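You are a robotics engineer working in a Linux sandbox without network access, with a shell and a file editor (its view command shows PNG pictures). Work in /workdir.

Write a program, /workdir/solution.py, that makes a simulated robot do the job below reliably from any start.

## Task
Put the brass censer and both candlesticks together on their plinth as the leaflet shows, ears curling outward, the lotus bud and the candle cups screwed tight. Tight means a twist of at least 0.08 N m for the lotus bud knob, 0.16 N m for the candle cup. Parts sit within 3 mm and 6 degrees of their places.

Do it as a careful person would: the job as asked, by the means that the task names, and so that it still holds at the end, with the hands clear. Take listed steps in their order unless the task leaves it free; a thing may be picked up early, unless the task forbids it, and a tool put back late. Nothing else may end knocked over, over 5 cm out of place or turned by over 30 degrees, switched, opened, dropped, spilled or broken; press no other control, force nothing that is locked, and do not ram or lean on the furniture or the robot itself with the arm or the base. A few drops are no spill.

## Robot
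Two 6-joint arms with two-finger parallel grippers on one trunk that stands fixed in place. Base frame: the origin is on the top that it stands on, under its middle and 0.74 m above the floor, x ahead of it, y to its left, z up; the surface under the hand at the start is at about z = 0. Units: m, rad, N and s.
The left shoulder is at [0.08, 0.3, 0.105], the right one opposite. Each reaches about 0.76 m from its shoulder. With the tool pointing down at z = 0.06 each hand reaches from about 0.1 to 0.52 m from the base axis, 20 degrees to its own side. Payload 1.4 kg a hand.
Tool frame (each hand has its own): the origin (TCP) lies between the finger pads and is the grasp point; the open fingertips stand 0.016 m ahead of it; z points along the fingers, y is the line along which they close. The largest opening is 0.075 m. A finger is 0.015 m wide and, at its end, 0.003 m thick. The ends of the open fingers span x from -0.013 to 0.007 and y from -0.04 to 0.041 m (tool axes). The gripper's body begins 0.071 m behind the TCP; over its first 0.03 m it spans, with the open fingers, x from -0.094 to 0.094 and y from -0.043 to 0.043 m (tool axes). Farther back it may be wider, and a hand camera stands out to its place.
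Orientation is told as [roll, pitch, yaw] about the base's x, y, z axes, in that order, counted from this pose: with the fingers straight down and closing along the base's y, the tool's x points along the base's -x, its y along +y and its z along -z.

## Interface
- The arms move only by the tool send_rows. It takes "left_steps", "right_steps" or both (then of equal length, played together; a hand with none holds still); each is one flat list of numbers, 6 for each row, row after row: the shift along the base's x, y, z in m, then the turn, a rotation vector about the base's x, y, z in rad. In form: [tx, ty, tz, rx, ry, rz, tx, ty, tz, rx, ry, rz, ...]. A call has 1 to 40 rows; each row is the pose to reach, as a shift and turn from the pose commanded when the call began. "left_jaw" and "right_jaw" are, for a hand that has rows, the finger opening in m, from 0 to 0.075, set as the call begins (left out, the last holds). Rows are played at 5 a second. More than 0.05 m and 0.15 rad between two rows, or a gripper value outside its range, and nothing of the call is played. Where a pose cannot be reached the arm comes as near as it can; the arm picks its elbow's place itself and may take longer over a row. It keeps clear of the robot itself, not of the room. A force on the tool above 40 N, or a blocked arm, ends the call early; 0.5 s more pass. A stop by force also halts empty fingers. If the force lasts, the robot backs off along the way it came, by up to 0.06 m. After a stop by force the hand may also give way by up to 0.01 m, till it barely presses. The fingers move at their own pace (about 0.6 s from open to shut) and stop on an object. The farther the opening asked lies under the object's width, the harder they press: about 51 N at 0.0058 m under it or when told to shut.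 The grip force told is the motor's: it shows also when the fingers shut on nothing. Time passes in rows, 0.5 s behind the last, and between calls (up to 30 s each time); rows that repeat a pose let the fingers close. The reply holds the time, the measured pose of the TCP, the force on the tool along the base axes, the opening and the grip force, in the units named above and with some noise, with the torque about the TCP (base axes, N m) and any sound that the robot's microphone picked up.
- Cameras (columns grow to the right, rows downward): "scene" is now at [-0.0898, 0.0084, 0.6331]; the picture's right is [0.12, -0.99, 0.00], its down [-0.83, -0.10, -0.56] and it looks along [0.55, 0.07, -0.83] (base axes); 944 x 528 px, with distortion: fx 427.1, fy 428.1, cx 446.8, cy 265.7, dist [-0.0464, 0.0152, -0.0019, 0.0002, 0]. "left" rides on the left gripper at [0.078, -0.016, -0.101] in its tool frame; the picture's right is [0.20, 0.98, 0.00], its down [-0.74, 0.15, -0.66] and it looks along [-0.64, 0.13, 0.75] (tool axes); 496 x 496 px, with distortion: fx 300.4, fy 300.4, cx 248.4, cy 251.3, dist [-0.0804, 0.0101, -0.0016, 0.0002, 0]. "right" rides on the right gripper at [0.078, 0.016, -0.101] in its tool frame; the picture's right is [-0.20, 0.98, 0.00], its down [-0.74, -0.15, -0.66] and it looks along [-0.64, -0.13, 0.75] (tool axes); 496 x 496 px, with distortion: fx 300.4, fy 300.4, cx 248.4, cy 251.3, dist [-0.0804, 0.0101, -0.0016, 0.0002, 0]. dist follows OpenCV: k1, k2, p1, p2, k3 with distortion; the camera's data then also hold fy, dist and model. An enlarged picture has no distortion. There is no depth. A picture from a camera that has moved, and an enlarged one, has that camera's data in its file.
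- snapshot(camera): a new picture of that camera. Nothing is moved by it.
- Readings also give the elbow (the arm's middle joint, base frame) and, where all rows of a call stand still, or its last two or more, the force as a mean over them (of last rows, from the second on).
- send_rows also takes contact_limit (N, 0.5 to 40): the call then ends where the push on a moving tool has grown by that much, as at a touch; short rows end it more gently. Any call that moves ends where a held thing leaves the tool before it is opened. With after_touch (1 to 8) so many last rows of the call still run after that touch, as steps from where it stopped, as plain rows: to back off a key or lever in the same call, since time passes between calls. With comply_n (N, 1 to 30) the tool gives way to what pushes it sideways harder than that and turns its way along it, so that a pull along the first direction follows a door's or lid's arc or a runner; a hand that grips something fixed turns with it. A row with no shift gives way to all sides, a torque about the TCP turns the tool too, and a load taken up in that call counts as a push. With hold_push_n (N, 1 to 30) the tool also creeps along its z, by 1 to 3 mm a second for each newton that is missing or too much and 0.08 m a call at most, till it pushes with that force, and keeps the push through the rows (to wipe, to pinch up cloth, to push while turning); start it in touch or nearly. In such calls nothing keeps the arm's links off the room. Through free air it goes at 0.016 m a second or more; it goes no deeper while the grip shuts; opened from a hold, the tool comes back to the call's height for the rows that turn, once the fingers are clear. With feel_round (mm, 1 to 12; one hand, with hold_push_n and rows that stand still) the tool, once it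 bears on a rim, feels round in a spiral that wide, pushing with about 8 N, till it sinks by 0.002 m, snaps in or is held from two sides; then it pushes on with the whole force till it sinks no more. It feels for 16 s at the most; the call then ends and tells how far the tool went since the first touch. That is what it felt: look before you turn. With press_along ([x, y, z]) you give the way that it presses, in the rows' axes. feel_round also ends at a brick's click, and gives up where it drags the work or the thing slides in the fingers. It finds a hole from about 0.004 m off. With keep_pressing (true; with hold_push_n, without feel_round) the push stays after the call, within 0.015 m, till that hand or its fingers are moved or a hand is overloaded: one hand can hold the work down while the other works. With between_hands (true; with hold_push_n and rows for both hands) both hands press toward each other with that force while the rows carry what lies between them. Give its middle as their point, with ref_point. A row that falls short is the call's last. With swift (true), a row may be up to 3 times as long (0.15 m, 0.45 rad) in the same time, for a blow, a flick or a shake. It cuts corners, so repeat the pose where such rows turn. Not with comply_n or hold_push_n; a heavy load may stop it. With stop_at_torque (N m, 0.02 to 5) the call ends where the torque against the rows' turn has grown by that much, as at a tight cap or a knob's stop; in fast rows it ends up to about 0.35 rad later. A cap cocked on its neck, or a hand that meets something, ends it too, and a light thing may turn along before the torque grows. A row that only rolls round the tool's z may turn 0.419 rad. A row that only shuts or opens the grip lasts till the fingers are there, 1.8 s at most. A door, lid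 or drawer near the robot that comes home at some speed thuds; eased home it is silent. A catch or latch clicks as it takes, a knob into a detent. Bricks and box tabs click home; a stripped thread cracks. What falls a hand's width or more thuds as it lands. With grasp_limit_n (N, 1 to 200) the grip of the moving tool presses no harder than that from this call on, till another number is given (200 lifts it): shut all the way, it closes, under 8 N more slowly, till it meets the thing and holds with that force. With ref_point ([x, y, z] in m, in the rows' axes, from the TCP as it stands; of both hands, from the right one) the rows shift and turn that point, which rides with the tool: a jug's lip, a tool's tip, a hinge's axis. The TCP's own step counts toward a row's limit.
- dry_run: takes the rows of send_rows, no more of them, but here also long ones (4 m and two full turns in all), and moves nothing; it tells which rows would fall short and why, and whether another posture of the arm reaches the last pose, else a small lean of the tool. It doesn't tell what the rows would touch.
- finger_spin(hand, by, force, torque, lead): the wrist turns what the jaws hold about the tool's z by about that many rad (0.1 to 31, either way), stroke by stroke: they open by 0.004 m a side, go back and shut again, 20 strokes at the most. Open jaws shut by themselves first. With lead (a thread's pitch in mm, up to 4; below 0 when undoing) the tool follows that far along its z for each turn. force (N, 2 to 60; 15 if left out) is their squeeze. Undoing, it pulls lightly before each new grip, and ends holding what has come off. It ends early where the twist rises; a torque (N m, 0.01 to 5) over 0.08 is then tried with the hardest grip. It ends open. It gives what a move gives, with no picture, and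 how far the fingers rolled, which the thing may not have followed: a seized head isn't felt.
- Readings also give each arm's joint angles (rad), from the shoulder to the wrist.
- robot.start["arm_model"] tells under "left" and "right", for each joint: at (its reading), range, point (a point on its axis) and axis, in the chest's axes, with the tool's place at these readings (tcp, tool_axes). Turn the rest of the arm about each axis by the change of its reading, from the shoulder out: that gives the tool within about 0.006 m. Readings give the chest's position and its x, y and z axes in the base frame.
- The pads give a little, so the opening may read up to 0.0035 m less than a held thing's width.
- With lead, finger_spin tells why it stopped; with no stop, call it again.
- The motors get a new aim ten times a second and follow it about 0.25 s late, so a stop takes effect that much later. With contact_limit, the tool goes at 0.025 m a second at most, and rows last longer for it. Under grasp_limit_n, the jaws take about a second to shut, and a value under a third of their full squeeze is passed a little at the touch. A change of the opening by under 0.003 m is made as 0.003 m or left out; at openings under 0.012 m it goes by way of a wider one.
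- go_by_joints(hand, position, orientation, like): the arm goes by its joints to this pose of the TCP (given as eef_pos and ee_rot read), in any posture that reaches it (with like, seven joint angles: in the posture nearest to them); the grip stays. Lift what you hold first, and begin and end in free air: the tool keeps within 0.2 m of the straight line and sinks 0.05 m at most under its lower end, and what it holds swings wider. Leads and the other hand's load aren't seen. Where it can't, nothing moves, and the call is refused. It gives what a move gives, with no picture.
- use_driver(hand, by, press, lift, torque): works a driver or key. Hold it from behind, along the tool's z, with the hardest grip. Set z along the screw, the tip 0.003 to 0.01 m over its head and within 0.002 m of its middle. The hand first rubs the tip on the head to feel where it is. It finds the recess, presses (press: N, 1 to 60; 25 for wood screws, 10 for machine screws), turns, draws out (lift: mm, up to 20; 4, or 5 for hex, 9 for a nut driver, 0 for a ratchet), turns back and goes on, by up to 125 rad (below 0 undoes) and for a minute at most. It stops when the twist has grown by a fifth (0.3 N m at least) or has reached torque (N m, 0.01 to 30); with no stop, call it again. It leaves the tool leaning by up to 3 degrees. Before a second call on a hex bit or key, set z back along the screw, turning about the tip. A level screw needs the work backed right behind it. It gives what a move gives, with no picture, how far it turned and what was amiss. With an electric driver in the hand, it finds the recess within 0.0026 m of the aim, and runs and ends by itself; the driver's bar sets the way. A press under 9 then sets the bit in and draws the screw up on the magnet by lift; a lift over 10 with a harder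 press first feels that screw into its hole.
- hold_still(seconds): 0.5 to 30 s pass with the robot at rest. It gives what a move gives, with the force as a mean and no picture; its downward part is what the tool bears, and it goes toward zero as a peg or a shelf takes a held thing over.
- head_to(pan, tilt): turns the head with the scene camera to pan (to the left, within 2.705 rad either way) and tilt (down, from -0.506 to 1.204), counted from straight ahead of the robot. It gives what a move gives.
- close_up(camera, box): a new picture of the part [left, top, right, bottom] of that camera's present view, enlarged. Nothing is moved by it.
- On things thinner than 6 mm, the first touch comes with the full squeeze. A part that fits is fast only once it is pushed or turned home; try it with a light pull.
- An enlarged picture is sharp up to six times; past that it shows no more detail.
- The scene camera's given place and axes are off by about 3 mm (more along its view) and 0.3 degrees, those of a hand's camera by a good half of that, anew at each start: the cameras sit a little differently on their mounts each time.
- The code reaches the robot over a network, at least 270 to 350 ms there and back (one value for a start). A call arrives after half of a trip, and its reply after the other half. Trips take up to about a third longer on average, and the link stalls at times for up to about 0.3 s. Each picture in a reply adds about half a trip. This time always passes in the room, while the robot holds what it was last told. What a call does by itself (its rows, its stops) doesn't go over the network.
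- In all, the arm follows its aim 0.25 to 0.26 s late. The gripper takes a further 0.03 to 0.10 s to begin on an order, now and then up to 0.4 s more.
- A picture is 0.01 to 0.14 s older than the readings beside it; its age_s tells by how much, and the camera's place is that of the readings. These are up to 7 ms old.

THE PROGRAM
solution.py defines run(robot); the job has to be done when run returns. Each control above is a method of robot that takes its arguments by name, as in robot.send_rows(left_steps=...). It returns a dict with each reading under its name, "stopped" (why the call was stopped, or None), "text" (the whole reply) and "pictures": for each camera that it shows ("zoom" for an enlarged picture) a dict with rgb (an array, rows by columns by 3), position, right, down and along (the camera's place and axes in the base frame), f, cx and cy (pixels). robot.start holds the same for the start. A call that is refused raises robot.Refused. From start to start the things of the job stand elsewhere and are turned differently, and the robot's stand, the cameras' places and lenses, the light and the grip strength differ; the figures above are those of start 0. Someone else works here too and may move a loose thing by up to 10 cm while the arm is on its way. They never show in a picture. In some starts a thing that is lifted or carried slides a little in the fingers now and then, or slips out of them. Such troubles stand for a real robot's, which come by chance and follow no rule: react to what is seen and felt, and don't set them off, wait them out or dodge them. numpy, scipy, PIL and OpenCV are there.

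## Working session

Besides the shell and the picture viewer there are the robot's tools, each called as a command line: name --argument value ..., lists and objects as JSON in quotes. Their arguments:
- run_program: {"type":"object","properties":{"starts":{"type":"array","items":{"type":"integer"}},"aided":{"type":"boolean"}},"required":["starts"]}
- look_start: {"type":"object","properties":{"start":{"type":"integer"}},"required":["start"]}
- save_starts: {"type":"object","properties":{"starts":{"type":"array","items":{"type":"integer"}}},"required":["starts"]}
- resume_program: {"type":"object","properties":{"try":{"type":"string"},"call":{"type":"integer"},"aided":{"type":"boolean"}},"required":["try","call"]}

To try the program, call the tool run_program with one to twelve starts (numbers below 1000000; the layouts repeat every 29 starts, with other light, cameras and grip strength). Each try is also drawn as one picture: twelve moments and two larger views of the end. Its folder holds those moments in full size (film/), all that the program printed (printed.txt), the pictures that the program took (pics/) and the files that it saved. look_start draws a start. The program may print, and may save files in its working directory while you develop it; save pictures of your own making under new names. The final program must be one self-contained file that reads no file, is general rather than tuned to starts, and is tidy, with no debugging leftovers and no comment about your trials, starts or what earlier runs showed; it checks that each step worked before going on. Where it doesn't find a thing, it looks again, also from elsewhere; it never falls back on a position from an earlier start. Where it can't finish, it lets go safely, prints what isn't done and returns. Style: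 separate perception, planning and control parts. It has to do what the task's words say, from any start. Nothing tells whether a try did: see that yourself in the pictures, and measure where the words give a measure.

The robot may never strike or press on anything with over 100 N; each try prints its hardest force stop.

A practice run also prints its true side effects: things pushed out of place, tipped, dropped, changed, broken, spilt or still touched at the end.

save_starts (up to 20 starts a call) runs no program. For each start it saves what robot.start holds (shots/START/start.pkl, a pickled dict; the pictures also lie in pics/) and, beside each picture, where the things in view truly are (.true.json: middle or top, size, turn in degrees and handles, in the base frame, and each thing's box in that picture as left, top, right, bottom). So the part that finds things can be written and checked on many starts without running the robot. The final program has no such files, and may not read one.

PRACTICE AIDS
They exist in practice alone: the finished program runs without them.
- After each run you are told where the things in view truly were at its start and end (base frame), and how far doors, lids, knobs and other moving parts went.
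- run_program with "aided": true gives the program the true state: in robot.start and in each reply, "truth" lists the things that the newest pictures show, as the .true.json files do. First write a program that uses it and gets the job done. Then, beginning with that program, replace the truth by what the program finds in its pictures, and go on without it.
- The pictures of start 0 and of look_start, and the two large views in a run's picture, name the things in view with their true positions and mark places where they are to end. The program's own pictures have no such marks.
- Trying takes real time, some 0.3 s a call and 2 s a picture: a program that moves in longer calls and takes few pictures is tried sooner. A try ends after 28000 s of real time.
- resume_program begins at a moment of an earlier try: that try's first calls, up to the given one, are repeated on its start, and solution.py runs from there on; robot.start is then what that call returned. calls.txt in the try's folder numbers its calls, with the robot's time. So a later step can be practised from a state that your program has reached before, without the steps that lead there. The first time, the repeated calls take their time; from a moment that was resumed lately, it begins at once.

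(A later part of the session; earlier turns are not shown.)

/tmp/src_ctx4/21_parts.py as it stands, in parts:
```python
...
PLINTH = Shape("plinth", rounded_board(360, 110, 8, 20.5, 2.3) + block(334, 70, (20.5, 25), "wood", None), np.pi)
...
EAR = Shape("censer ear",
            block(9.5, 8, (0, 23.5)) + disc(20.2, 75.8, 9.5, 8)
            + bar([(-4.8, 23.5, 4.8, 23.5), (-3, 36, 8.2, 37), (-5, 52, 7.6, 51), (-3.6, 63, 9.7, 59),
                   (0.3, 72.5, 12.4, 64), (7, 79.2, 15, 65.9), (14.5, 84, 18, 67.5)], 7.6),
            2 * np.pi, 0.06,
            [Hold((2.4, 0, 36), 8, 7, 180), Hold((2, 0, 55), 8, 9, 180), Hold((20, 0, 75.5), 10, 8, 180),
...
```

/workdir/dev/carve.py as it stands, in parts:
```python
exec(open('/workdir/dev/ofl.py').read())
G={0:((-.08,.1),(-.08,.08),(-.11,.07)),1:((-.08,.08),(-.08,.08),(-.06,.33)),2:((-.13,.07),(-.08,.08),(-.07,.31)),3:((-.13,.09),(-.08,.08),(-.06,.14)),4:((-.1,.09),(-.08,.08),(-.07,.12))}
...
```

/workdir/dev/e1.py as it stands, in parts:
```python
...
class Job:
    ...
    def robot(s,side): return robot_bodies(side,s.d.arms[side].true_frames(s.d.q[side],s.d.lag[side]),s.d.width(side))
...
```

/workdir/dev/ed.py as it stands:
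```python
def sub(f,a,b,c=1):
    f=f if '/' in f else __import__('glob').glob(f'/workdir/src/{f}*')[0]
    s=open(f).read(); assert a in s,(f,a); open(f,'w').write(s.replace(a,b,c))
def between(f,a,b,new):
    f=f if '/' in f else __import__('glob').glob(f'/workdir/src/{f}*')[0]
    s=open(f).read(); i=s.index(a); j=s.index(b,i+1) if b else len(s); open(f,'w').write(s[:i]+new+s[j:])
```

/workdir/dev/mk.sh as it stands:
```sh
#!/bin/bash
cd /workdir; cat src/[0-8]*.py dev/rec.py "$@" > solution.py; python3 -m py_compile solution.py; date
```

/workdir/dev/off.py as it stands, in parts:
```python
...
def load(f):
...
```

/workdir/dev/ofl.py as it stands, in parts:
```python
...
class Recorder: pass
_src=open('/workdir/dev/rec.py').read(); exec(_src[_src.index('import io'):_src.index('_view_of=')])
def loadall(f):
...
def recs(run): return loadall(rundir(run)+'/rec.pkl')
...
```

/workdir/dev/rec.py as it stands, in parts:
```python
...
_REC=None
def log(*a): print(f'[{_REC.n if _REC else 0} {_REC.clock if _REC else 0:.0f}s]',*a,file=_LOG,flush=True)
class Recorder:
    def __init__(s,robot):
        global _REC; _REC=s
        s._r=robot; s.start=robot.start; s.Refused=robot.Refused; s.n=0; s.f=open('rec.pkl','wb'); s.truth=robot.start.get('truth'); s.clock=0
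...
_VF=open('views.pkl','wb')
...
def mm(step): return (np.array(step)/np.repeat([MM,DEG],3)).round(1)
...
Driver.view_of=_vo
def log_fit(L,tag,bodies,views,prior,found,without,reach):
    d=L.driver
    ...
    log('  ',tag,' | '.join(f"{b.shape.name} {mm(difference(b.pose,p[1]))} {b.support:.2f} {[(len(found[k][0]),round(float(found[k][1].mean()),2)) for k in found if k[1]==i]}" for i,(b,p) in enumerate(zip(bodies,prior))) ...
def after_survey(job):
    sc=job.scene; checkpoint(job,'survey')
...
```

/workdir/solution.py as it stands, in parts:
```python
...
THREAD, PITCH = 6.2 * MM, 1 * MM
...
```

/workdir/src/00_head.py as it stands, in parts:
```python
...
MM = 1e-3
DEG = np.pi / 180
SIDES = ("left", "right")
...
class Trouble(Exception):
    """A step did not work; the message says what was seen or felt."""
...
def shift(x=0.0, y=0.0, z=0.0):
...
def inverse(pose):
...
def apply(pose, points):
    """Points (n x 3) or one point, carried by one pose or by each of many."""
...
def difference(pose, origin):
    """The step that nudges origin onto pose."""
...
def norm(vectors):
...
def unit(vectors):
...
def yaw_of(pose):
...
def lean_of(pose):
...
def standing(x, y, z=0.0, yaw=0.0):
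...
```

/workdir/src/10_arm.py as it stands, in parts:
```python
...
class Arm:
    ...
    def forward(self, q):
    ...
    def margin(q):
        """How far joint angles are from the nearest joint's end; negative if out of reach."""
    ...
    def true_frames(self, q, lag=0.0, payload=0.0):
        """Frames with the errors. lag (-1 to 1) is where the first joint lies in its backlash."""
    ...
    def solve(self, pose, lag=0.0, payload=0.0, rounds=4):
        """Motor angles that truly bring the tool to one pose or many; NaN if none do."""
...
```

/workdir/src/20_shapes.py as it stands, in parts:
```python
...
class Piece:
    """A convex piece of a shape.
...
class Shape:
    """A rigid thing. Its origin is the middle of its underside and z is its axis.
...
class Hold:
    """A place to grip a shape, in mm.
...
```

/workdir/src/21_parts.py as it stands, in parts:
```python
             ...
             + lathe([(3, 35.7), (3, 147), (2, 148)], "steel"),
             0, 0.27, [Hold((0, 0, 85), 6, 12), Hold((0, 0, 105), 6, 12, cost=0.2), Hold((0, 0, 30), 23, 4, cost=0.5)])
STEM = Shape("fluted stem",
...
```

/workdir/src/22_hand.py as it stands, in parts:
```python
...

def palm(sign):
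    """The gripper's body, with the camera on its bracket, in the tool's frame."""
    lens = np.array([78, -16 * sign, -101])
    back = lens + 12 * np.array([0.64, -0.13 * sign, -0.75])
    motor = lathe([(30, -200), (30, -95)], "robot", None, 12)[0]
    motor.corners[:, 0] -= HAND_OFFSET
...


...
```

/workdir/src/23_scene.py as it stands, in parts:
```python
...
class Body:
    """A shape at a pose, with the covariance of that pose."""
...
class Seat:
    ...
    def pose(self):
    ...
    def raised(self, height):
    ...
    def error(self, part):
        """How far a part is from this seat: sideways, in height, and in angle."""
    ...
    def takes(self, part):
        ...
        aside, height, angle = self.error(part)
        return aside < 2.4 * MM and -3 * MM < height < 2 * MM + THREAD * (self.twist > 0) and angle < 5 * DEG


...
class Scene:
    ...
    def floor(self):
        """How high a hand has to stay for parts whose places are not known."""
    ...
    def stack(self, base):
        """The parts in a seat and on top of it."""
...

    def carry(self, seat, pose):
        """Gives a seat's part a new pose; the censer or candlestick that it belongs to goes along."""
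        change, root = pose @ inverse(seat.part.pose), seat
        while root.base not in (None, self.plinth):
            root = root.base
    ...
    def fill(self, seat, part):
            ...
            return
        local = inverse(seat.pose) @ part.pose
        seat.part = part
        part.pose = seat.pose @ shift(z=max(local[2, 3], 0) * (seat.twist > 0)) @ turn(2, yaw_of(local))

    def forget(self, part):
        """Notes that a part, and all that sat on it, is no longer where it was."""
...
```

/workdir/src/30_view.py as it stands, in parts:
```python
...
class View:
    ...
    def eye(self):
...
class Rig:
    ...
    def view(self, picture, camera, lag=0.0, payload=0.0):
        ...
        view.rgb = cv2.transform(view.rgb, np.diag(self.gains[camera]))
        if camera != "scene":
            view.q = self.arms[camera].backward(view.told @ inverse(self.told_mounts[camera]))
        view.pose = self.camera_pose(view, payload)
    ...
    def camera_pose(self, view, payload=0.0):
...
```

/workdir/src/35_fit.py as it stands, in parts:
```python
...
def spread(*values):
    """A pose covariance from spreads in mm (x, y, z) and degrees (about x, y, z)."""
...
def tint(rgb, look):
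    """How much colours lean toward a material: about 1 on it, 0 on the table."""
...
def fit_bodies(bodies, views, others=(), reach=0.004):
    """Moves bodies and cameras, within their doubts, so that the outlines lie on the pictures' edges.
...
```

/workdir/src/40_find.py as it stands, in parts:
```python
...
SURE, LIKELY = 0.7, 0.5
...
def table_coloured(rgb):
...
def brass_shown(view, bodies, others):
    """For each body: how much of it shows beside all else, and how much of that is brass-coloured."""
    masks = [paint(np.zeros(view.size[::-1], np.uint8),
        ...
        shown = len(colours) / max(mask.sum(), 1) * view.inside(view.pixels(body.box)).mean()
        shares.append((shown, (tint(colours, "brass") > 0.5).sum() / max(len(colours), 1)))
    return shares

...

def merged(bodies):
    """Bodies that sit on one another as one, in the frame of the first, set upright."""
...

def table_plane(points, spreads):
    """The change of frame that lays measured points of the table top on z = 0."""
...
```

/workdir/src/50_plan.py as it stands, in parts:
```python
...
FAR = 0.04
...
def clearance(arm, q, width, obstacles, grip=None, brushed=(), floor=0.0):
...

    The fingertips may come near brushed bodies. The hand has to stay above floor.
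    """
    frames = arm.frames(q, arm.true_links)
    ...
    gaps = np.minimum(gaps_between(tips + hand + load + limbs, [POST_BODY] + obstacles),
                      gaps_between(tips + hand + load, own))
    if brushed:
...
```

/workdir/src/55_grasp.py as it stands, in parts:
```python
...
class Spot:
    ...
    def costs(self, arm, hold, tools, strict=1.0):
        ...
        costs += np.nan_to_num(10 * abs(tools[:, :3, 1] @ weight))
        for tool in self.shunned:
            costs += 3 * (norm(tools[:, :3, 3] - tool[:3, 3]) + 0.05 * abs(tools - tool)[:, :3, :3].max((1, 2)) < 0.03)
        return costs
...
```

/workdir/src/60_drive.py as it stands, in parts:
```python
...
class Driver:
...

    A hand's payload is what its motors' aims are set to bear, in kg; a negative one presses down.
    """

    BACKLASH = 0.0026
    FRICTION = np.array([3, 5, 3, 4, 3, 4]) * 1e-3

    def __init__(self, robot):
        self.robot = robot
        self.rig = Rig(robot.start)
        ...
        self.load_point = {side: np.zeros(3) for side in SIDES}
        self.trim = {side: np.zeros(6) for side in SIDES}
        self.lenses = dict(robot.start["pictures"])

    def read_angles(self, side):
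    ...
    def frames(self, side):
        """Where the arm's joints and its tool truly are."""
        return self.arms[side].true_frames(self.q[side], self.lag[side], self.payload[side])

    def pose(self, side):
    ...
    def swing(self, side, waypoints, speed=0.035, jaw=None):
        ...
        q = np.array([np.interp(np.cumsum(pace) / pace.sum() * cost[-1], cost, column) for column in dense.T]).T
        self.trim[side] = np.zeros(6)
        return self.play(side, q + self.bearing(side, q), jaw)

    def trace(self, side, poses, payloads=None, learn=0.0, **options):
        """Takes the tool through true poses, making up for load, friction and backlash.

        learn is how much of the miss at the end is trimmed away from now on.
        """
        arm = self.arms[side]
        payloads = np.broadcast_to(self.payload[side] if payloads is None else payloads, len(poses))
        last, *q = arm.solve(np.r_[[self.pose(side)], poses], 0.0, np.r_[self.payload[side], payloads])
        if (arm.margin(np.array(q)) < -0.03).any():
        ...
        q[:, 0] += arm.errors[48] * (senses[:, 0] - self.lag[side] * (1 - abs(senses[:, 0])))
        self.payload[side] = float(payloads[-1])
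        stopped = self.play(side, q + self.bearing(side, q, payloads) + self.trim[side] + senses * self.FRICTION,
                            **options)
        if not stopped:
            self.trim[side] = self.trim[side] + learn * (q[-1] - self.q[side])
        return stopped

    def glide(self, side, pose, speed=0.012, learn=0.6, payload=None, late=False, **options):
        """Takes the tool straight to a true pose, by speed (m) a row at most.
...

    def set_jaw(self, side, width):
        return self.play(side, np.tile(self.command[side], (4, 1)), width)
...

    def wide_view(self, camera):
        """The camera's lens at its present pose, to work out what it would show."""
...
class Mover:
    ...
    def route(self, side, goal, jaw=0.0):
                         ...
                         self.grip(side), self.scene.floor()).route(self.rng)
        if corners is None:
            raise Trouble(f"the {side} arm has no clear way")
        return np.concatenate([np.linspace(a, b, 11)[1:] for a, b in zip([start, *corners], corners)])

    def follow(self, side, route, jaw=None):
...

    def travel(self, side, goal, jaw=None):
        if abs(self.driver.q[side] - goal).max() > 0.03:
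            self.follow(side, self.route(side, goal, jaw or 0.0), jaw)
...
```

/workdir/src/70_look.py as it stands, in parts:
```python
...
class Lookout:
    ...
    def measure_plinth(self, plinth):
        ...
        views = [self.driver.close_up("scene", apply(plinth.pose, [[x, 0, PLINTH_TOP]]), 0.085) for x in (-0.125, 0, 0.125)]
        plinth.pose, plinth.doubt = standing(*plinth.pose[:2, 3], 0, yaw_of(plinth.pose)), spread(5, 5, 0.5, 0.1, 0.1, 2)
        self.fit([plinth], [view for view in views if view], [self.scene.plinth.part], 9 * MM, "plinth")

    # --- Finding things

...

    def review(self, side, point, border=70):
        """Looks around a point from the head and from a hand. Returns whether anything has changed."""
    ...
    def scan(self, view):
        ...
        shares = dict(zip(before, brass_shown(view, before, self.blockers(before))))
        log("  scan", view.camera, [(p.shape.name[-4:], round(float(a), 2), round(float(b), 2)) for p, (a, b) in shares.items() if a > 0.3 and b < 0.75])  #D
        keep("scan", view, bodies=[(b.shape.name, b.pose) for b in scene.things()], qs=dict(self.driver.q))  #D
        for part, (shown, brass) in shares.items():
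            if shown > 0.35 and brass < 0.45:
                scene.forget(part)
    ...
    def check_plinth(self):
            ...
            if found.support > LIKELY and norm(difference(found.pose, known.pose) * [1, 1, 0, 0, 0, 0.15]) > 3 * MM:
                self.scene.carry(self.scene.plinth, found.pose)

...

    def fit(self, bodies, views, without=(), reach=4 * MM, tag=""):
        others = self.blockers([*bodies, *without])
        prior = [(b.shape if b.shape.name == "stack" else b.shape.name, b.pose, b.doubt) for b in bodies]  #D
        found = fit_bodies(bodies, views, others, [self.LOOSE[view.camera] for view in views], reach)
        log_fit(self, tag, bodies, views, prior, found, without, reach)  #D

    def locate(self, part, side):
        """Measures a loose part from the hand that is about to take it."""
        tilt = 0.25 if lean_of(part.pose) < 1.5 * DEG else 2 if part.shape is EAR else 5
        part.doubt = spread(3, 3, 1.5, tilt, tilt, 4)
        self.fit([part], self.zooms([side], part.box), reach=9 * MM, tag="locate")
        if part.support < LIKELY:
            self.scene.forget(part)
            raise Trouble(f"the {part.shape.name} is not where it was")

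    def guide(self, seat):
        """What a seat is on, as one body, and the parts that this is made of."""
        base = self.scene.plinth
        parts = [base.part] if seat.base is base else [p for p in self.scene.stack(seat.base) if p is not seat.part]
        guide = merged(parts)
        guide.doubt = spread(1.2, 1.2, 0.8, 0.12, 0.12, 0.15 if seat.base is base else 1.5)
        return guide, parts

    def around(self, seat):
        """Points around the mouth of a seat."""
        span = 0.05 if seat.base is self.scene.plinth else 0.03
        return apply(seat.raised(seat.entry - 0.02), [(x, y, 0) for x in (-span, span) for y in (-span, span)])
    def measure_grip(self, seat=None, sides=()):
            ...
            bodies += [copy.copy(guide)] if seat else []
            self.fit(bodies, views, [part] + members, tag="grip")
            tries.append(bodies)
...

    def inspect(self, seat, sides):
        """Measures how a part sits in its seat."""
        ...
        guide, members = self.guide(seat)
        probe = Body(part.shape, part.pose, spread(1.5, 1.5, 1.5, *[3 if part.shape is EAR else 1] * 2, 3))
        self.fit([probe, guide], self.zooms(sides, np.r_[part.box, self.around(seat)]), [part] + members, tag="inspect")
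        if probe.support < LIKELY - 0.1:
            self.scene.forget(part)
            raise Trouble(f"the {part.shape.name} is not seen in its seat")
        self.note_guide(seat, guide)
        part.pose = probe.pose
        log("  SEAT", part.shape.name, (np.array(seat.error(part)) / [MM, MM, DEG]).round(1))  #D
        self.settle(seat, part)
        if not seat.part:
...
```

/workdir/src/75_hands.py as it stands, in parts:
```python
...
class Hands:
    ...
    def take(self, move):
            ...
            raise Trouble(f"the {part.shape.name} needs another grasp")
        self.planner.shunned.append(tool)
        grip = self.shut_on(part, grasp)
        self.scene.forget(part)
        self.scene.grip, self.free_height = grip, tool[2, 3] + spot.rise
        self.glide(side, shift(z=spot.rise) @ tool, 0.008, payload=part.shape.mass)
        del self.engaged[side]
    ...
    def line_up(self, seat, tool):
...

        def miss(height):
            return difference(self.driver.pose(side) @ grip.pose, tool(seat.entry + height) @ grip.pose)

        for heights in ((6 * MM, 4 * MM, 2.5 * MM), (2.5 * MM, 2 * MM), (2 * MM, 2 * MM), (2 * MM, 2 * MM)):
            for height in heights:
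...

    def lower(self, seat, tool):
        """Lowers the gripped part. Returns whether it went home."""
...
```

View /tmp/m.png

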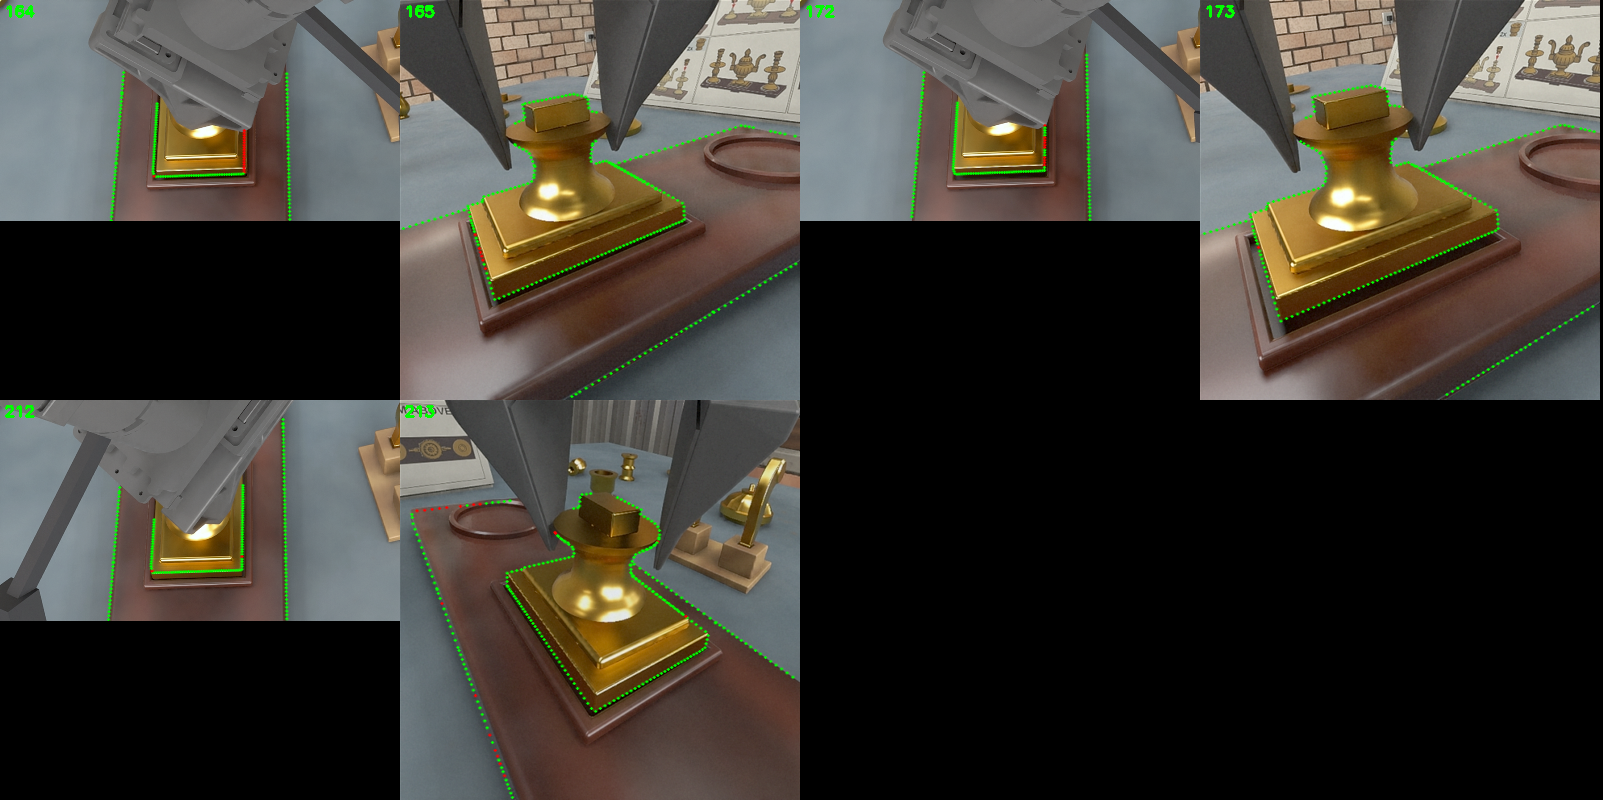

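```bash
cd /workdir && cat > /tmp/e2.py <<'E'
exec(open('/workdir/dev/ed.py').read())
# ---- driver
sub('60','''    A hand's payload is what its motors' aims are set to bear, in kg; a negative one presses down.
    """

    BACKLASH = 0.0026
    FRICTION = np.array([3, 5, 3, 4, 3, 4]) * 1e-3
''','''    A hand's payload is what its motors' aims are set to bear, in kg; a negative one presses down.
    Its trim is added to the aims, and its correction to the calibrated pose; both are learnt on the spot.
    """

    BACKLASH = 0.0026
    FRICTION = np.array([3, 4, 4, 4, 3, 3]) * 1e-3
    FRESH_DOUBT, DRIFT = spread(1.1, 1.1, 1.1, 0.2, 0.2, 0.2), spread(0.4, 0.4, 0.4, 0.06, 0.06, 0.06)
''')
sub('60','''        self.trim = {side: np.zeros(6) for side in SIDES}
        self.lenses = dict(robot.start["pictures"])
''','''        self.trim, self.trim_doubt, self.correction, self.doubt = {}, {}, {}, {}
        for side in SIDES:
            self.start_afresh(side)
        self.lenses = dict(robot.start["pictures"])

    def start_afresh(self, side):
        self.trim[side], self.trim_doubt[side] = np.zeros(6), 1.0
        self.correction[side], self.doubt[side] = np.eye(4), self.FRESH_DOUBT

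    def adopt(self, views):
        """Corrects the hands' poses by their cameras' fitted ones."""
        for view in views:
            if view.camera != "scene":
                self.correction[view.camera] = view.pose @ inverse(self.rig.camera_pose(view, self.payload[view.camera]))
                self.doubt[view.camera] = view.doubt
''')
sub('60','''        return self.arms[side].true_frames(self.q[side], self.lag[side], self.payload[side])
''','''        return self.correction[side] @ self.arms[side].true_frames(self.q[side], self.lag[side], self.payload[side])
''')
sub('60','''        self.trim[side] = np.zeros(6)
        return self.play(side, q + self.bearing(side, q), jaw)
''','''        self.start_afresh(side)
        return self.play(side, q + self.bearing(side, q), jaw)
''')
sub('60','''payloads=None, learn=0.0, **options):''','''payloads=None, learn=False, **options):''')
sub('60','''        learn is how much of the miss at the end is trimmed away from now on.
''','''        With learn, the miss at the end goes into a running mean that trims later moves.
''')
sub('60','''arm.solve(np.r_[[self.pose(side)], poses], 0.0, np.r_[self.payload[side], payloads])''',
'''arm.solve(inverse(self.correction[side]) @ np.r_[[self.pose(side)], poses], 0.0,
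                             np.r_[self.payload[side], payloads])''')
sub('60','''        self.payload[side] = float(payloads[-1])
        stopped =''','''        self.trim_doubt[side] += 0.06 + 5 * abs(payloads[-1] - self.payload[side])
        self.payload[side] = float(payloads[-1])
        self.doubt[side] = self.doubt[side] + self.DRIFT * min(1, 0.3 + 30 * norm(poses[-1, :3, 3] - self.pose(side)[:3, 3]))
        stopped =''')
sub('60','''        if not stopped:
            self.trim[side] = self.trim[side] + learn * (q[-1] - self.q[side])
''','''        if learn and not stopped:
            self.trim_doubt[side] /= 1 + self.trim_doubt[side]
            self.trim[side] = self.trim[side] + self.trim_doubt[side] * (q[-1] - self.q[side])
''')
sub('60','speed=0.012, learn=0.6,','speed=0.012, learn=True,')
sub('60','''    def set_jaw(''','''    def can_reach(self, side, poses):
        """Whether the robot itself finds that it can take the tool through true poses."""
        arm = self.arms[side]
        q = arm.solve(np.array(poses))
        if (arm.margin(q) < 0).any():
            return False
        rows = [difference(pose, arm.forward(self.command[side])) for pose in arm.forward(q + self.bearing(side, q))]
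        return "fall short" not in self.call("dry_run", **{side + "_steps": np.ravel(rows).tolist()})["text"]

    def set_jaw(''')
between('60','''        if camera != "scene":
            self.note_angles(camera''','    def wide_view','''        view = self.rig.view(picture, camera, self.lag.get(camera, 0.0), self.payload.get(camera, 0.0))
        if camera != "scene":
            self.note_angles(camera, view.q)
            view.pose, view.doubt = self.correction[camera] @ view.pose, self.doubt[camera]
        return view

''')
sub('60','''    def travel(self, side, goal, jaw=None):
''','''    def back_out(self, side):
        """Frees an arm that stands too close to something, by a short way up and back."""
        q = self.driver.q[side][None]
        postures = waypoints_near(self.driver.arms[side], np.r_[q, q], 60, self.rng)
        if self.gaps(side, q)[0] < LEAST_GAP / 2 and len(postures):
            gaps = sum(share * self.gaps(side, q + share * (postures - q)) for share in (0.25, 0.5, 1))
            self.follow(side, postures[gaps.argmax()])

    def travel(self, side, goal, jaw=None):
''')
sub('60','''        if corners is None:
            raise Trouble(f"the {side} arm has no clear way")
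''','''        if corners is None:
            self.back_out(side)
            raise Trouble(f"the {side} arm has no clear way")
''')
import re
for f in('75',):
    f=__import__('glob').glob(f'/workdir/src/{f}*')[0]; s=open(f).read(); open(f,'w').write(re.sub(r'learn=0\b','learn=False',s))
# ---- scene
sub('23','''        return aside < 2.4 * MM and -3 * MM < height < 2 * MM + THREAD * (self.twist > 0) and angle < 5 * DEG
''','''        upright = lean_of(part.pose) < (2.2 if self.base.shape is PLINTH else 5) * DEG
        return aside < 4 * MM and -3 * MM < height < 2.2 * MM + THREAD * (self.twist > 0) and angle < 6 * DEG and upright
''')
between('23','''        local = inverse(seat.pose) @ part.pose
        seat.part = part''','    def forget','''        local = inverse(seat.pose) @ part.pose
        play = local[:2, 3] * (seat.base is self.plinth)
        seat.part, part.pose = part, seat.pose @ standing(*play, max(local[2, 3], 0) * (seat.twist > 0), yaw_of(local))

''')
between('23','    def carry(','        while root','''    def carry(self, seat, change):
        """Moves a seat's part by a change in the base frame, with the censer or candlestick that it belongs to."""
        root = seat
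''')
# ---- find
between('40','def merged(','def table_plane','''def merged(bodies, frame):
    """Several bodies as one, with its origin in frame."""
    pieces = [Piece(apply(inverse(frame) @ body.pose, piece.corners), piece.look, piece.give, piece.round)
              for body in bodies for piece in body.shape.pieces]
    return Body(Shape("stack", pieces), frame)


''')
sub('40','''how much of it shows beside all else, and how much of that is brass-coloured."""''','''how much of it shows beside all else, how much of that is brass, and how much bare table or wood."""''')
sub('40','''        shares.append((shown, (tint(colours, "brass") > 0.5).sum() / max(len(colours), 1)))
''','''        brass = tint(colours, "brass") > 0.5
        bare = table_coloured(colours.astype(float)) | (~brass & (tint(colours, "wood") > 0.8))
        shares.append((shown, brass.sum() / max(len(colours), 1), bare.sum() / max(len(colours), 1)))
''')
# ---- look
between('70','    LOOSE =','\n    def __init__','')
sub('70','''round(float(b), 2)) for p, (a, b) in shares.items()''','''round(float(b), 2), round(float(c), 2)) for p, (a, b, c) in shares.items()''')
sub('70','''        for part, (shown, brass) in shares.items():
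            if shown > 0.35 and brass < 0.45:''','''        for part, (shown, _, bare) in shares.items():
            if shown > 0.35 and bare > 0.5:''')
sub('70','def review(self, side, point, border=70):','def review(self, side, point, border=130):')
sub('70','self.scene.carry(self.scene.plinth, found.pose)','self.scene.carry(self.scene.plinth, found.pose @ inverse(known.pose))')
sub('70','''[self.scene.plinth.part], 9 * MM, "plinth")
''','''[self.scene.plinth.part], 9 * MM, "plinth")
        plinth.pose = standing(*plinth.pose[:2, 3], 0, yaw_of(plinth.pose))
''')
sub('70','spread(5, 5, 0.5, 0.1, 0.1, 2)','spread(5, 5, 0.15, 0.03, 0.03, 2)')
between('70','    def fit(self','    def around(','''    def fit(self, bodies, views, without=(), reach=4 * MM, tag=""):
        prior = [(b.shape if b.shape.name == "stack" else b.shape.name, b.pose, b.doubt) for b in bodies]  #D
        fitted = fit_bodies(bodies, views, self.blockers([*bodies, *without]), reach)
        log_fit(self, tag, bodies, views, fitted, prior, without, reach)  #D
        return fitted

    def locate(self, part, side):
        """Measures a loose part, and with it the hand that is about to take it."""
        upright = lean_of(part.pose) < 1.5 * DEG
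        tilt = 0.2 if upright else 2 if part.shape is EAR else 5
        part.doubt = spread(3, 3, 0.5 if upright else 1, tilt, tilt, 4)
        views = self.fit([part], self.zooms([side], part.box), reach=9 * MM, tag="locate")
        if part.support < LIKELY:
            self.scene.forget(part)
            raise Trouble(f"the {part.shape.name} is not where it was")
        self.driver.adopt(views)

    def guide(self, seat):
        """What a seat is on, as one body with its origin at the seat's mouth, and the parts that this is made of."""
        on_plinth = seat.base is self.scene.plinth
        parts = [seat.base.part] if on_plinth else [p for p in self.scene.stack(seat.base) if p is not seat.part]
        guide = merged(parts, seat.raised(seat.entry))
        guide.doubt = spread(0.6, 0.6, 0.15, 0.03, 0.03, 0.15) if on_plinth else spread(1, 1, 0.2, 0.1, 0.1, 1)
        return guide, parts

''')
between('70','''            self.fit(bodies, views, [part] + members, tag="grip")''','    def inspect(','''            tries.append((bodies, self.fit(bodies, views, [part] + members, tag="grip")))
            if bodies[0].support > SURE - 0.05 * (len(tries) == 1):
                break
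        bodies, views = max(tries, key=lambda fit: fit[0][0].support + 0.05 * (fit is tries[0]))
        if bodies[0].support < LIKELY - 0.1:
            raise Trouble(f"the {part.shape.name} cannot be made out in the hand")
        self.driver.adopt(views)
        part.pose = bodies[0].pose
        grip.pose = inverse(self.driver.pose(grip.side)) @ part.pose
        if seat:
            self.note_guide(seat, bodies[1])

    def sight_offered(self, side):
        """The gripped part as the other hand sees it."""
        part = self.scene.grip.part
        probe = Body(part.shape, part.pose, spread(1.5, 1.5, 1.5, 0.5, 0.5, 0.5))
        views = self.fit([probe], self.zooms([side], part.box), [part], 6 * MM, "offered")
        if probe.support < LIKELY:
            raise Trouble(f"the {side} hand does not see the {part.shape.name}")
        self.driver.adopt(views)
        return probe

    def note_guide(self, seat, guide):
        """Shifts and turns what a seat is on to where it was seen."""
        if guide.support < LIKELY - 0.15:
            raise Trouble(f"the {seat.base.shape.name} is not where it was")
        mouth = seat.raised(seat.entry)
        self.scene.carry(seat.base, standing(*guide.pose[:2, 3], mouth[2, 3], yaw_of(guide.pose)) @ inverse(mouth))

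''')
sub('70','''spread(1.5, 1.5, 1.5, *[3 if part.shape is EAR else 1] * 2, 3))
        self.fit([probe, guide], self.zooms(sides, np.r_[part.box, self.around(seat)]), [part] + members, tag="inspect")
''','''spread(1.5, 1.5, 1.5, 2, 2, 3))
        views = self.zooms(sides, np.r_[part.box, self.around(seat)])
        views = self.fit([probe, guide], views, [part] + members, tag="inspect")
''')
sub('70','''        self.note_guide(seat, guide)
        part.pose = probe.pose
''','''        self.note_guide(seat, guide)
        self.driver.adopt(views)
        part.pose = probe.pose
''')
sub('70','''        log("  SEAT", part.shape.name, (np.array(seat.error(part)) / [MM, MM, DEG]).round(1))''','''        log("  SEAT", part.shape.name, (np.array(seat.error(part)) / [MM, MM, DEG]).round(1), round(lean_of(part.pose) / DEG, 1))''')
# ---- plan
sub('50','''gaps_between(tips + hand + load, own))''','''gaps_between(tips + hand + load, own) ** 2 / FAR)''')
sub('50','''    The fingertips may come near brushed bodies. The hand has to stay above floor.
''','''    The fingertips may come near brushed bodies. The hand has to stay above floor. Gaps to the arm's
    own shoulder count for less, as the robot keeps a margin there.
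''')
sub('22','''    lens = np.array([78, -16 * sign, -101])
    back = lens + 12 * np.array([0.64, -0.13 * sign, -0.75])
''','''    lens = LENS * [1, sign, 1] / MM
    back = lens - 12 * LENS_AXIS * [1, sign, 1]
''')
sub('22','def palm(sign):','''LENS, LENS_AXIS = np.array([78, -16, -101]) * MM, np.array([-0.64, 0.13, 0.75])


def palm(sign):''')
sub('55','''        for tool in self.shunned:
''','''        if self.seat:
            sight = unit(apply(inverse(tools), self.pose[:3, 3]) - LENS * [1, arm.sign, 1]) @ (LENS_AXIS * [1, arm.sign, 1])
            costs += np.nan_to_num(np.arccos(np.minimum(sight, 1)) / (27 * DEG)) ** 6
        for tool in self.shunned:
''')
sub('21','''[Hold((0, 0, 85), 6, 12), Hold((0, 0, 105), 6, 12, cost=0.2), Hold((0, 0, 30), 23, 4, cost=0.5)])''',
'''[Hold((0, 0, z), 6, 12) for z in (70, 100, 125)] + [Hold((0, 0, 30), 23, 4, cost=0.5)])''')
# ---- hands
sub('75','''        self.planner.shunned.append(tool)
        grip = self.shut_on(part, grasp)
''','''        self.planner.shunned.append(tool)
        if not self.driver.can_reach(side, [tool, shift(z=spot.rise) @ tool]):
            raise Trouble(f"the {side} hand does not get at the {part.shape.name} this way")
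        grip = self.shut_on(part, grasp)
''')
between('75','''        for heights in ((6 * MM''','    def lower(','''        self.glide(side, tool(seat.entry + 6 * MM), 0.004)
        for _ in range(4):
            for height in (4 * MM, 2.5 * MM, 2.5 * MM, 2.5 * MM, 2.5 * MM):
                if miss(0)[2] < 4.5 * MM and norm(miss(0)[:2]) < 0.6 * MM:
                    break
                self.glide(side, tool(seat.entry + height), 0.004)
                log("   settle", mm(miss(0)))  #D
            self.lookout.measure_grip(seat)
            log("  miss", mm(miss(0)), self.driver.width(side))  #D
            if norm(miss(0)[:2]) < 0.8 * MM and norm(miss(0)[3:]) < 1.5 * DEG:
                return

''')
sub('75','''        def miss(height):
            return difference(self.driver.pose(side) @ grip.pose, tool(seat.entry + height) @ grip.pose)
''','''        def miss():
            return difference(self.driver.pose(side) @ grip.pose, tool(seat.entry) @ grip.pose)
''')
f='/workdir/src/75_hands.py'; s=open(f).read(); open(f,'w').write(s.replace('miss(0)','miss()'))
# ---- dev logging
between('/workdir/dev/rec.py','def log_fit','def after_survey','''def truth_error(b):
    c=[np.array(t['centre']) for t in _REC.truth or [] if b.shape.name in t['name']]
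    if not c: return ''
    e=min((b.middle-p for p in c),key=norm)
    return f'ERR{(e/MM).round(1)}' if norm(e)<0.03 else ''
def log_fit(L,tag,bodies,views,fitted,prior,without,reach):
    d=L.driver; found=fit_bodies.found
    pri=[(([(p.corners,p.look,p.give,p.round) for p in n.pieces] if not isinstance(n,str) else n),p,c) for n,p,c in prior]
    pickle.dump(dict(tag='fit',what=tag,n=_REC.n,views=[(v.n,v.camera,v.pose) for v in views],doubts=[v.doubt for v in views],prior=pri,post=[b.pose for b in bodies],support=[b.support for b in bodies],reach=reach,
        others=[(b.shape.name,b.pose) for b in L.blockers([*bodies,*without]) if b.shape.look!='robot'],frames={s:d.frames(s) for s in SIDES},widths={s:d.width(s) for s in SIDES},gains=d.rig.gains),_VF); _VF.flush()
    def S(a): return np.array2string(a,separator=' ',max_line_width=200).replace('  ',' ').replace('  ',' ')
    log('  ',tag,' | '.join(f"{b.shape.name[-5:]} {S(mm(difference(b.pose,p[1])))} {b.support:.2f} "+','.join(f'{len(found[k][0])}:{found[k][1].mean():.2f}' for k in found if k[1]==i)+' '+truth_error(b) for i,(b,p) in enumerate(zip(bodies,prior))),
        *[f'cam{S(mm(difference(w.pose,v.pose))[:3])}' for v,w in zip(views,fitted) if v.camera!='scene'])
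''')
E
python3 /tmp/e2.py && grep -n "carry(\|merged(\|LOOSE\|learn" src/*.py | cut -c1-150; grep -n "fall short\|in reach" runs/019_start0/log.txt | cut -c1-260 | head -3; cat dev/plan_test.py
```

```text
src/23_scene.py:122:    def carry(self, seat, change):
src/40_find.py:163:def merged(bodies, frame):
src/60_drive.py:23:    Its trim is added to the aims, and its correction to the calibrated pose; both are learnt on the spot.
src/60_drive.py:137:    def trace(self, side, poses, payloads=None, learn=False, **options):
src/60_drive.py:140:        With learn, the miss at the end goes into a running mean that trims later moves.
src/60_drive.py:160:        if learn and not stopped:
src/60_drive.py:165:    def glide(self, side, pose, speed=0.012, learn=True, payload=None, late=False, **options):
src/60_drive.py:173:        return self.trace(side, poses, payloads, learn, **options)
src/70_look.py:192:                self.scene.carry(self.scene.plinth, found.pose @ inverse(known.pose))
src/70_look.py:248:        guide = merged(parts, seat.raised(seat.entry))
src/70_look.py:298:        self.scene.carry(seat.base, standing(*guide.pose[:2, 3], mouth[2, 3], yaw_of(guide.pose)) @ inverse(mouth))
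src/75_hands.py:61:        self.driver.glide(side, here, learn=False, payload=0.0)
src/75_hands.py:65:        self.glide(side, ways[np.argmax(arm.margin(arm.solve(ways)) > 0)], learn=False)
src/75_hands.py:113:        self.glide(taking.side, self.driver.pose(taking.side), learn=False, payload=part.shape.mass)
src/75_hands.py:140:            self.glide(side, tool(seat.entry + 5 * MM), 0.006, learn=False, payload=seat.shape.mass)
src/75_hands.py:182:            self.glide(side, tool(stage), 0.003 if stage > seat.entry - 0.01 else 0.006, learn=False)
src/75_hands.py:186:        self.glide(side, tool(home - 2 * MM), 0.004, learn=False, payload=-0.1, late=True)
exec(open('/workdir/dev/fit_test.py').read().split("if __name__")[0])
ARMS={s:Arm(s) for s in SIDES}
def world(i):
    T=things(i); sc=Scene(); sc.loose=[body_of(t) for t in T if t['name'] in SH]; p=[t for t in T if 'plinth' in t['name']][0]
    for b in sc.loose:
        if b.shape is EAR: b.pose=b.pose@shift(-0.0025)@turn(1,3*DEG); sc.fixtures+=post_under(b)
        if b.shape is KNOB: b.pose=standing(*b.middle[:2],0,np.arctan2(b.pose[1,2],b.pose[0,2]))@(lambda r:turn(2,-np.arctan2(r[1,2],r[0,2]))@r)(usual_rests(KNOB)[0])
    sc.plinth.part=Body(PLINTH,standing(*p['centre'][:2],0,np.radians(p['yaw'])))
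    sc.fixtures.append(Body(Shape('leaflet',plate([(0,0),(160,285),(200,285),(250,0)],500)),shift(0.53,0.1)))
    sc.note_table(); return sc
def lean_deg(g): return round(np.arccos(-g.pose[2,2])/DEG)
if __name__=='__main__':
  for i in map(int,sys.argv[1:]) if sys.argv[1:] else range(29):
    sc=world(i); pl=Planner(ARMS,sc,np.random.default_rng(0)); out=[]; t0=time.time(); n=0
    while (seats:=sc.pending()) and n<30:
        n+=1; sh=seats[0].shape; nm=sh.name.split()[-1]
        def force(seat):
            b=next((b for b in sc.loose if b.shape is sh),None) or Body(sh,None); b.pose=seat.pose; sc.fill(seat,b); seat.tight=True
        if not any(b.shape is sh for b in sc.loose): out.append('?'); force(seats[0]); continue
        try: m=pl.next_move(seats)
        except Trouble as e: out.append(nm.upper()+'!take'); force(seats[0]); continue
        g=m.grasp; tag=f"{nm}:{g.side[0]}{lean_deg(g)}/{g.cost:.0f}"
        if m.seat is None: out.append(nm.upper()+'!plan'); force(seats[0]); continue
        sc.forget(m.part); sc.grip=Grip(g.side,m.part,g.hold,inverse(g.pose))
        sp=pl.target(m.seat).spin_for(ARMS[g.side],sc.grip)
        if not sp:
            h=pl.handover(sc.grip,m.seat)
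            if not h: out.append(tag+'!HAND'); sc.grip=None; m.part.pose=m.seat.pose; sc.fill(m.seat,m.part); continue
            g=h.taking; tag+=f">{g.side[0]}{lean_deg(g)}h{EAR.holds.index(g.hold) if sh is EAR else ''}/{h.cost:.0f}"; sc.grip=Grip(g.side,m.part,g.hold,inverse(g.pose)); sp=pl.target(m.seat).spin_for(ARMS[g.side],sc.grip)
        m.part.pose=m.seat.pose@turn(2,sp[0]); sc.fill(m.seat,m.part)
        if m.seat.base is None: tag+='R'
        if m.seat.twist:
            for P,L in((3,10),(16,5)):
                s=pl.stroke(m.seat,P,L); tag+=f"[{s.grasp.side[0]}{lean_deg(s.grasp)},{(s.begin-s.end)/DEG:.0f}]" if s else '[NONE]'
            m.seat.tight=True
        if g.cost>6 or '[' in tag or 'R' in tag or '>' in tag: out.append(tag)
    print(i,' '.join(out),f'{time.time()-t0:.0f}s',flush=True)
```

```bash
cd /workdir && python3 - <<'E'
exec(open('/workdir/dev/ofl.py').read())
T=[r['reply']['text'] for r in recs('019_start0') if r['name']=='dry_run']
import re
print(collections.Counter(re.sub(r'[-\d.]+','#',t)[:170] for t in T).most_common(4))
E
sed -i 's/self.assemble()/self.assemble()/' src/80_job.py; dev/mk.sh; (python3 dev/plan_test.py $(seq 0 14) > /tmp/p1.txt 2>&1 &); python3 dev/plan_test.py $(seq 15 28) > /tmp/p2.txt 2>&1; sleep 20; cat /tmp/p1.txt /tmp/p2.txt
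```

```text
[]
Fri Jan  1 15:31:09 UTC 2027
Traceback (most recent call last):
  File "/workdir/dev/plan_test.py", line 14, in <module>
    sc=world(i); pl=Planner(ARMS,sc,np.random.default_rng(0)); out=[]; t0=time.time(); n=0
  File "/workdir/dev/plan_test.py", line 4, in world
    T=things(i); sc=Scene(); sc.loose=[body_of(t) for t in T if t['name'] in SH]; p=[t for t in T if 'plinth' in t['name']][0]
      ^^^^^^
NameError: name 'things' is not defined
Traceback (most recent call last):
  File "/workdir/dev/plan_test.py", line 14, in <module>
    sc=world(i); pl=Planner(ARMS,sc,np.random.default_rng(0)); out=[]; t0=time.time(); n=0
  File "/workdir/dev/plan_test.py", line 4, in world
    T=things(i); sc=Scene(); sc.loose=[body_of(t) for t in T if t['name'] in SH]; p=[t for t in T if 'plinth' in t['name']][0]
      ^^^^^^
NameError: name 'things' is not defined
```

```bash
cd /workdir && head -c 1500 dev/fit_test.py; echo; ls dev; cat dev/selfc.py | head -30; ls runs/019_start0
```

```text
exec(open('/workdir/dev/ofl.py').read())
SH={s.name:s for s in PARTS}; SH['lotus bud knob']=KNOB
def body_of(t):
    s=SH[t['name']]; c=np.array(t['centre']); yaw=np.radians(t['yaw'])
    if s is KNOB:
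        T=standing(c[0],c[1],0.0125,yaw)@turn(1,-np.radians(t['tilt']))@shift(z=-0.02)
        return Body(s,T,spread(3,3,2,20,20,20))
    if s is EAR:
        return Body(s,standing(c[0],c[1],0.005,yaw)@shift(-0.011),spread(3,3,2,4,4,4))
    return Body(s,standing(c[0],c[1],0,yaw),spread(3,3,1.5,0.3,0.3,3))
def sets(names=None,runs=('007_start4','007_start9')):
    out=[]
    for r in runs:
        V=[v for v in kept(r,names) if v.tag in SH]; G={}
        for v in V: G.setdefault((v.tag,tuple(v.info['truth']['centre'])),[]).append(v)
        out+=[(r,vs[0].info['truth'],vs) for k,vs in G.items()]
    return out
if __name__=='__main__':
    ims=[]
    for r,t,vs in sets(sys.argv[1:] or None):
        b=body_of(t); p0=b.pose; t0=time.time(); found,_=fit_bodies([b],vs,loose=[spread(.5,.5,.5,.1,.1,.1)]*len(vs))
        print(r,t['name'],len(vs),(difference(b.pose,p0)/np.repeat([MM,DEG],3)).round(1),round(b.support,2),np.sqrt(np.diag(b.doubt))[:3].round(5)*1000,round(time.time()-t0,2))
        ims+=[overlay(v,[b],found,i,size=300) for i,v in enumerate(vs)]
    montage(ims[:24],6,'/tmp/a.png')

an.py
an2.py
ba.py
cal_test.py
carve.py
carve_show.py
e1.py
ed.py
fit_test.py
kin.py
lib.py
mk.sh
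mont.py
off.py
ofl.py
plan_test.py
r1.py
rec.py
refine.py
s1.py
s2.py
s3.py
selfc.py
servo.py
sv.py
t1.py
t2.py
t3.py
t4.py
t5.py
tour.py
def run(robot):
    robot=Recorder(robot); job=Job(robot); d=job.driver; rng=np.random.default_rng(1); out=[]
    for side, arm in d.arms.items():
        place = d.pose(side)[:2, 3]
        d.swing(side, [arm.backward(tool_pose([*place, *way[:1]], 0, way[1])) for way in ((0.165, 0.15), (0.23, 0.6))]); d.relax(side)
        job.mover.travel(side, parked(arm))
    def trial(side,q,tag,other):
        arm=d.arms[side]; path=np.linspace(d.command[side],q,7)[1:-1]; path=np.r_[path,np.linspace(path[-1],q,7)[1:]]
        o=arm.forward(d.command[side])
        try: t=robot._r.dry_run(**{side+'_steps':np.ravel([difference(p,o) for p in arm.forward(path)]).tolist()})['text']
        except robot.Refused as e: t='REFUSED '+str(e)
        out.append((tag,side,path,t,d.q[OTHER[side]].copy(),d.width(side),d.width(OTHER[side]))); pickle.dump(out,open('selfc.pkl','wb'))
    side='left'; arm=d.arms[side]
    job.mover.travel(side, arm.backward(tool_pose([0.33,0.3,0.23],0,0.6)),0.05)
    q=rng.uniform([-1.5,-1.2,1.2,-0.5,0.5,-1.9],[1.5,1.4,3,1.5,2.6,1.9],(60000,6)); T=arm.forward(q)
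    q=q[(T[:,2,3]>0.0)&(T[:,2,3]<0.2)&(T[:,2,2]<-0.4)&(norm(T[:,:2,3]-arm.base[:2])<0.2)&(T[:,0,3]>0.03)][:1500]
    fr=arm.frames(q); g=gaps_between(sum(hand_movers(side,fr[6],0.05),[]),[Body(LIMBS[j],fr[j]) for j in(0,1)])
    for x in q[(g>-0.005)&(g<0.035)][:150]: trial(side,x,'own',None)
    q=rng.uniform([0.8,-1.0,0.5,-0.5,0.5,-1.9],[2.2,1.4,3,1.5,2.6,1.9],(60000,6)); T=arm.forward(q)
    q=q[(T[:,2,3]>0.02)&(T[:,2,3]<0.2)&(T[:,2,2]<-0.4)&(T[:,0,3]>0.08)&(T[:,0,3]<0.2)][:3000]
    fr=arm.frames(q); g=gaps_between(sum(hand_movers(side,fr[6],0.05),[])+[(fr[j],c,0) for j in(2,3) for c in LIMBS[j].clusters],[POST_BODY])
    for x in q[(g>0)&(g<0.035)][:80]: trial(side,x,'post',None)
    R=d.arms['right']
    for tool in (tool_pose([0.33,-0.02,0.28],0.9,1.0),tool_pose([0.33,-0.02,0.25],0.9,0.7)@turn(2,1.2)):
        job.mover.travel('right',R.backward(tool),0.01)
        q=rng.uniform([0.3,-0.7,0.9,-0.6,0.5,-1.8],[1.4,0.6,2.4,1.4,2.6,1.8],(200000,6)); T=arm.forward(q)
        q=q[norm(T[:,:3,3]-tool[:3,3])<0.06][:1500]; fr=arm.frames(q)
        g=gaps_between(sum(hand_movers(side,fr[6],0.05),[]),robot_bodies('right',R.frames(d.q['right']),d.width('right')))
        for x in q[(g>0.002)&(g<0.03)][:70]: trial(side,x,'other',None)
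    log(len(out))
calls.txt
film
film.png
log.txt
pics
printed.txt
rec.pkl
selfc.pkl
solution.py
views.pkl
```

```bash
cd /workdir && python3 - <<'E'
import pickle,re,collections
T=[o[3] for o in pickle.load(open('/workdir/runs/019_start0/selfc.pkl','rb'))]
for t,c in collections.Counter(re.sub(r'[-\d.]+','#',t)[:230] for t in T).most_common(3): print(c,t)
E
grep -n "def things" -A12 dev/*.py | head -30; ls shots | head -40 | tr '\n' ' '
```

```text
305 every row is in reach
9 left hand would fall short: row # (row #: the arm would meet the robot's body; short by # m and # rad; no clear posture reaches the last pose from here; it does with the tool turned by [#, #, #] rad about the base axes)
8 left hand would fall short: row #, #, #, #, #, #, # (row #: the arm would meet the robot's body; short by # m and # rad; no clear posture reaches the last pose from here)
dev/e1.py:11:    def things(s,without=()): return [b for b in s.parts+s.fixtures if b not in without]
dev/e1.py-12-    def obstacles(s,side,without=()): return s.things(without)+s.robot(SIDES[side=='left'])
dev/e1.py-13-    def travel(s,side,q,jaw=None,without=(),held=None):
dev/e1.py-14-        d=s.d; t0=time.time(); w=jaw or d.width(side)
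dev/e1.py-15-        path=Router(d.arms[side],d.q[side],q,w,s.obstacles(side,without),held).route(np.random.default_rng(0))
dev/e1.py-16-        if path is None: raise Trouble('no path')
dev/e1.py-17-        log('path',len(path),round(time.time()-t0,2))
dev/e1.py-18-        if d.swing(side,path,0.035,jaw): raise Trouble('stopped')
dev/e1.py-19-    def aim_head(s,p):
dev/e1.py-20-        v=s.d.wide_view('scene')
dev/e1.py-21-        if not v.inside(v.pixels(p),70): s.d.turn_head(np.arctan2(p[1],p[0]+0.12),min(1.2,np.arctan2(0.63-p[2],np.hypot(p[1],p[0]+0.1))))
dev/e1.py-22-    def look(s,side,bodies,points,tag,reach=0.004,scene=True):
dev/e1.py-23-        d=s.d; views=[d.close_up(side,points,0.006)]; loose=[spread(.05,.05,.05,.01,.01,.01)]
--
dev/off.py:21:def things(i):
dev/off.py-22-    T={}
dev/off.py-23-    for c in ['scene','left','right']:
dev/off.py-24-        for t in json.load(open(f'/workdir/shots/{i}/pics/000_{c}.true.json'))['things']: T[(t['name'],tuple(t['centre']))]=t
dev/off.py-25-    return list(T.values())
0 1 10 11 12 13 14 15 16 17 18 19 2 20 21 22 23 24 25 26 27 28 3 4 5 6 7 8 9 
```

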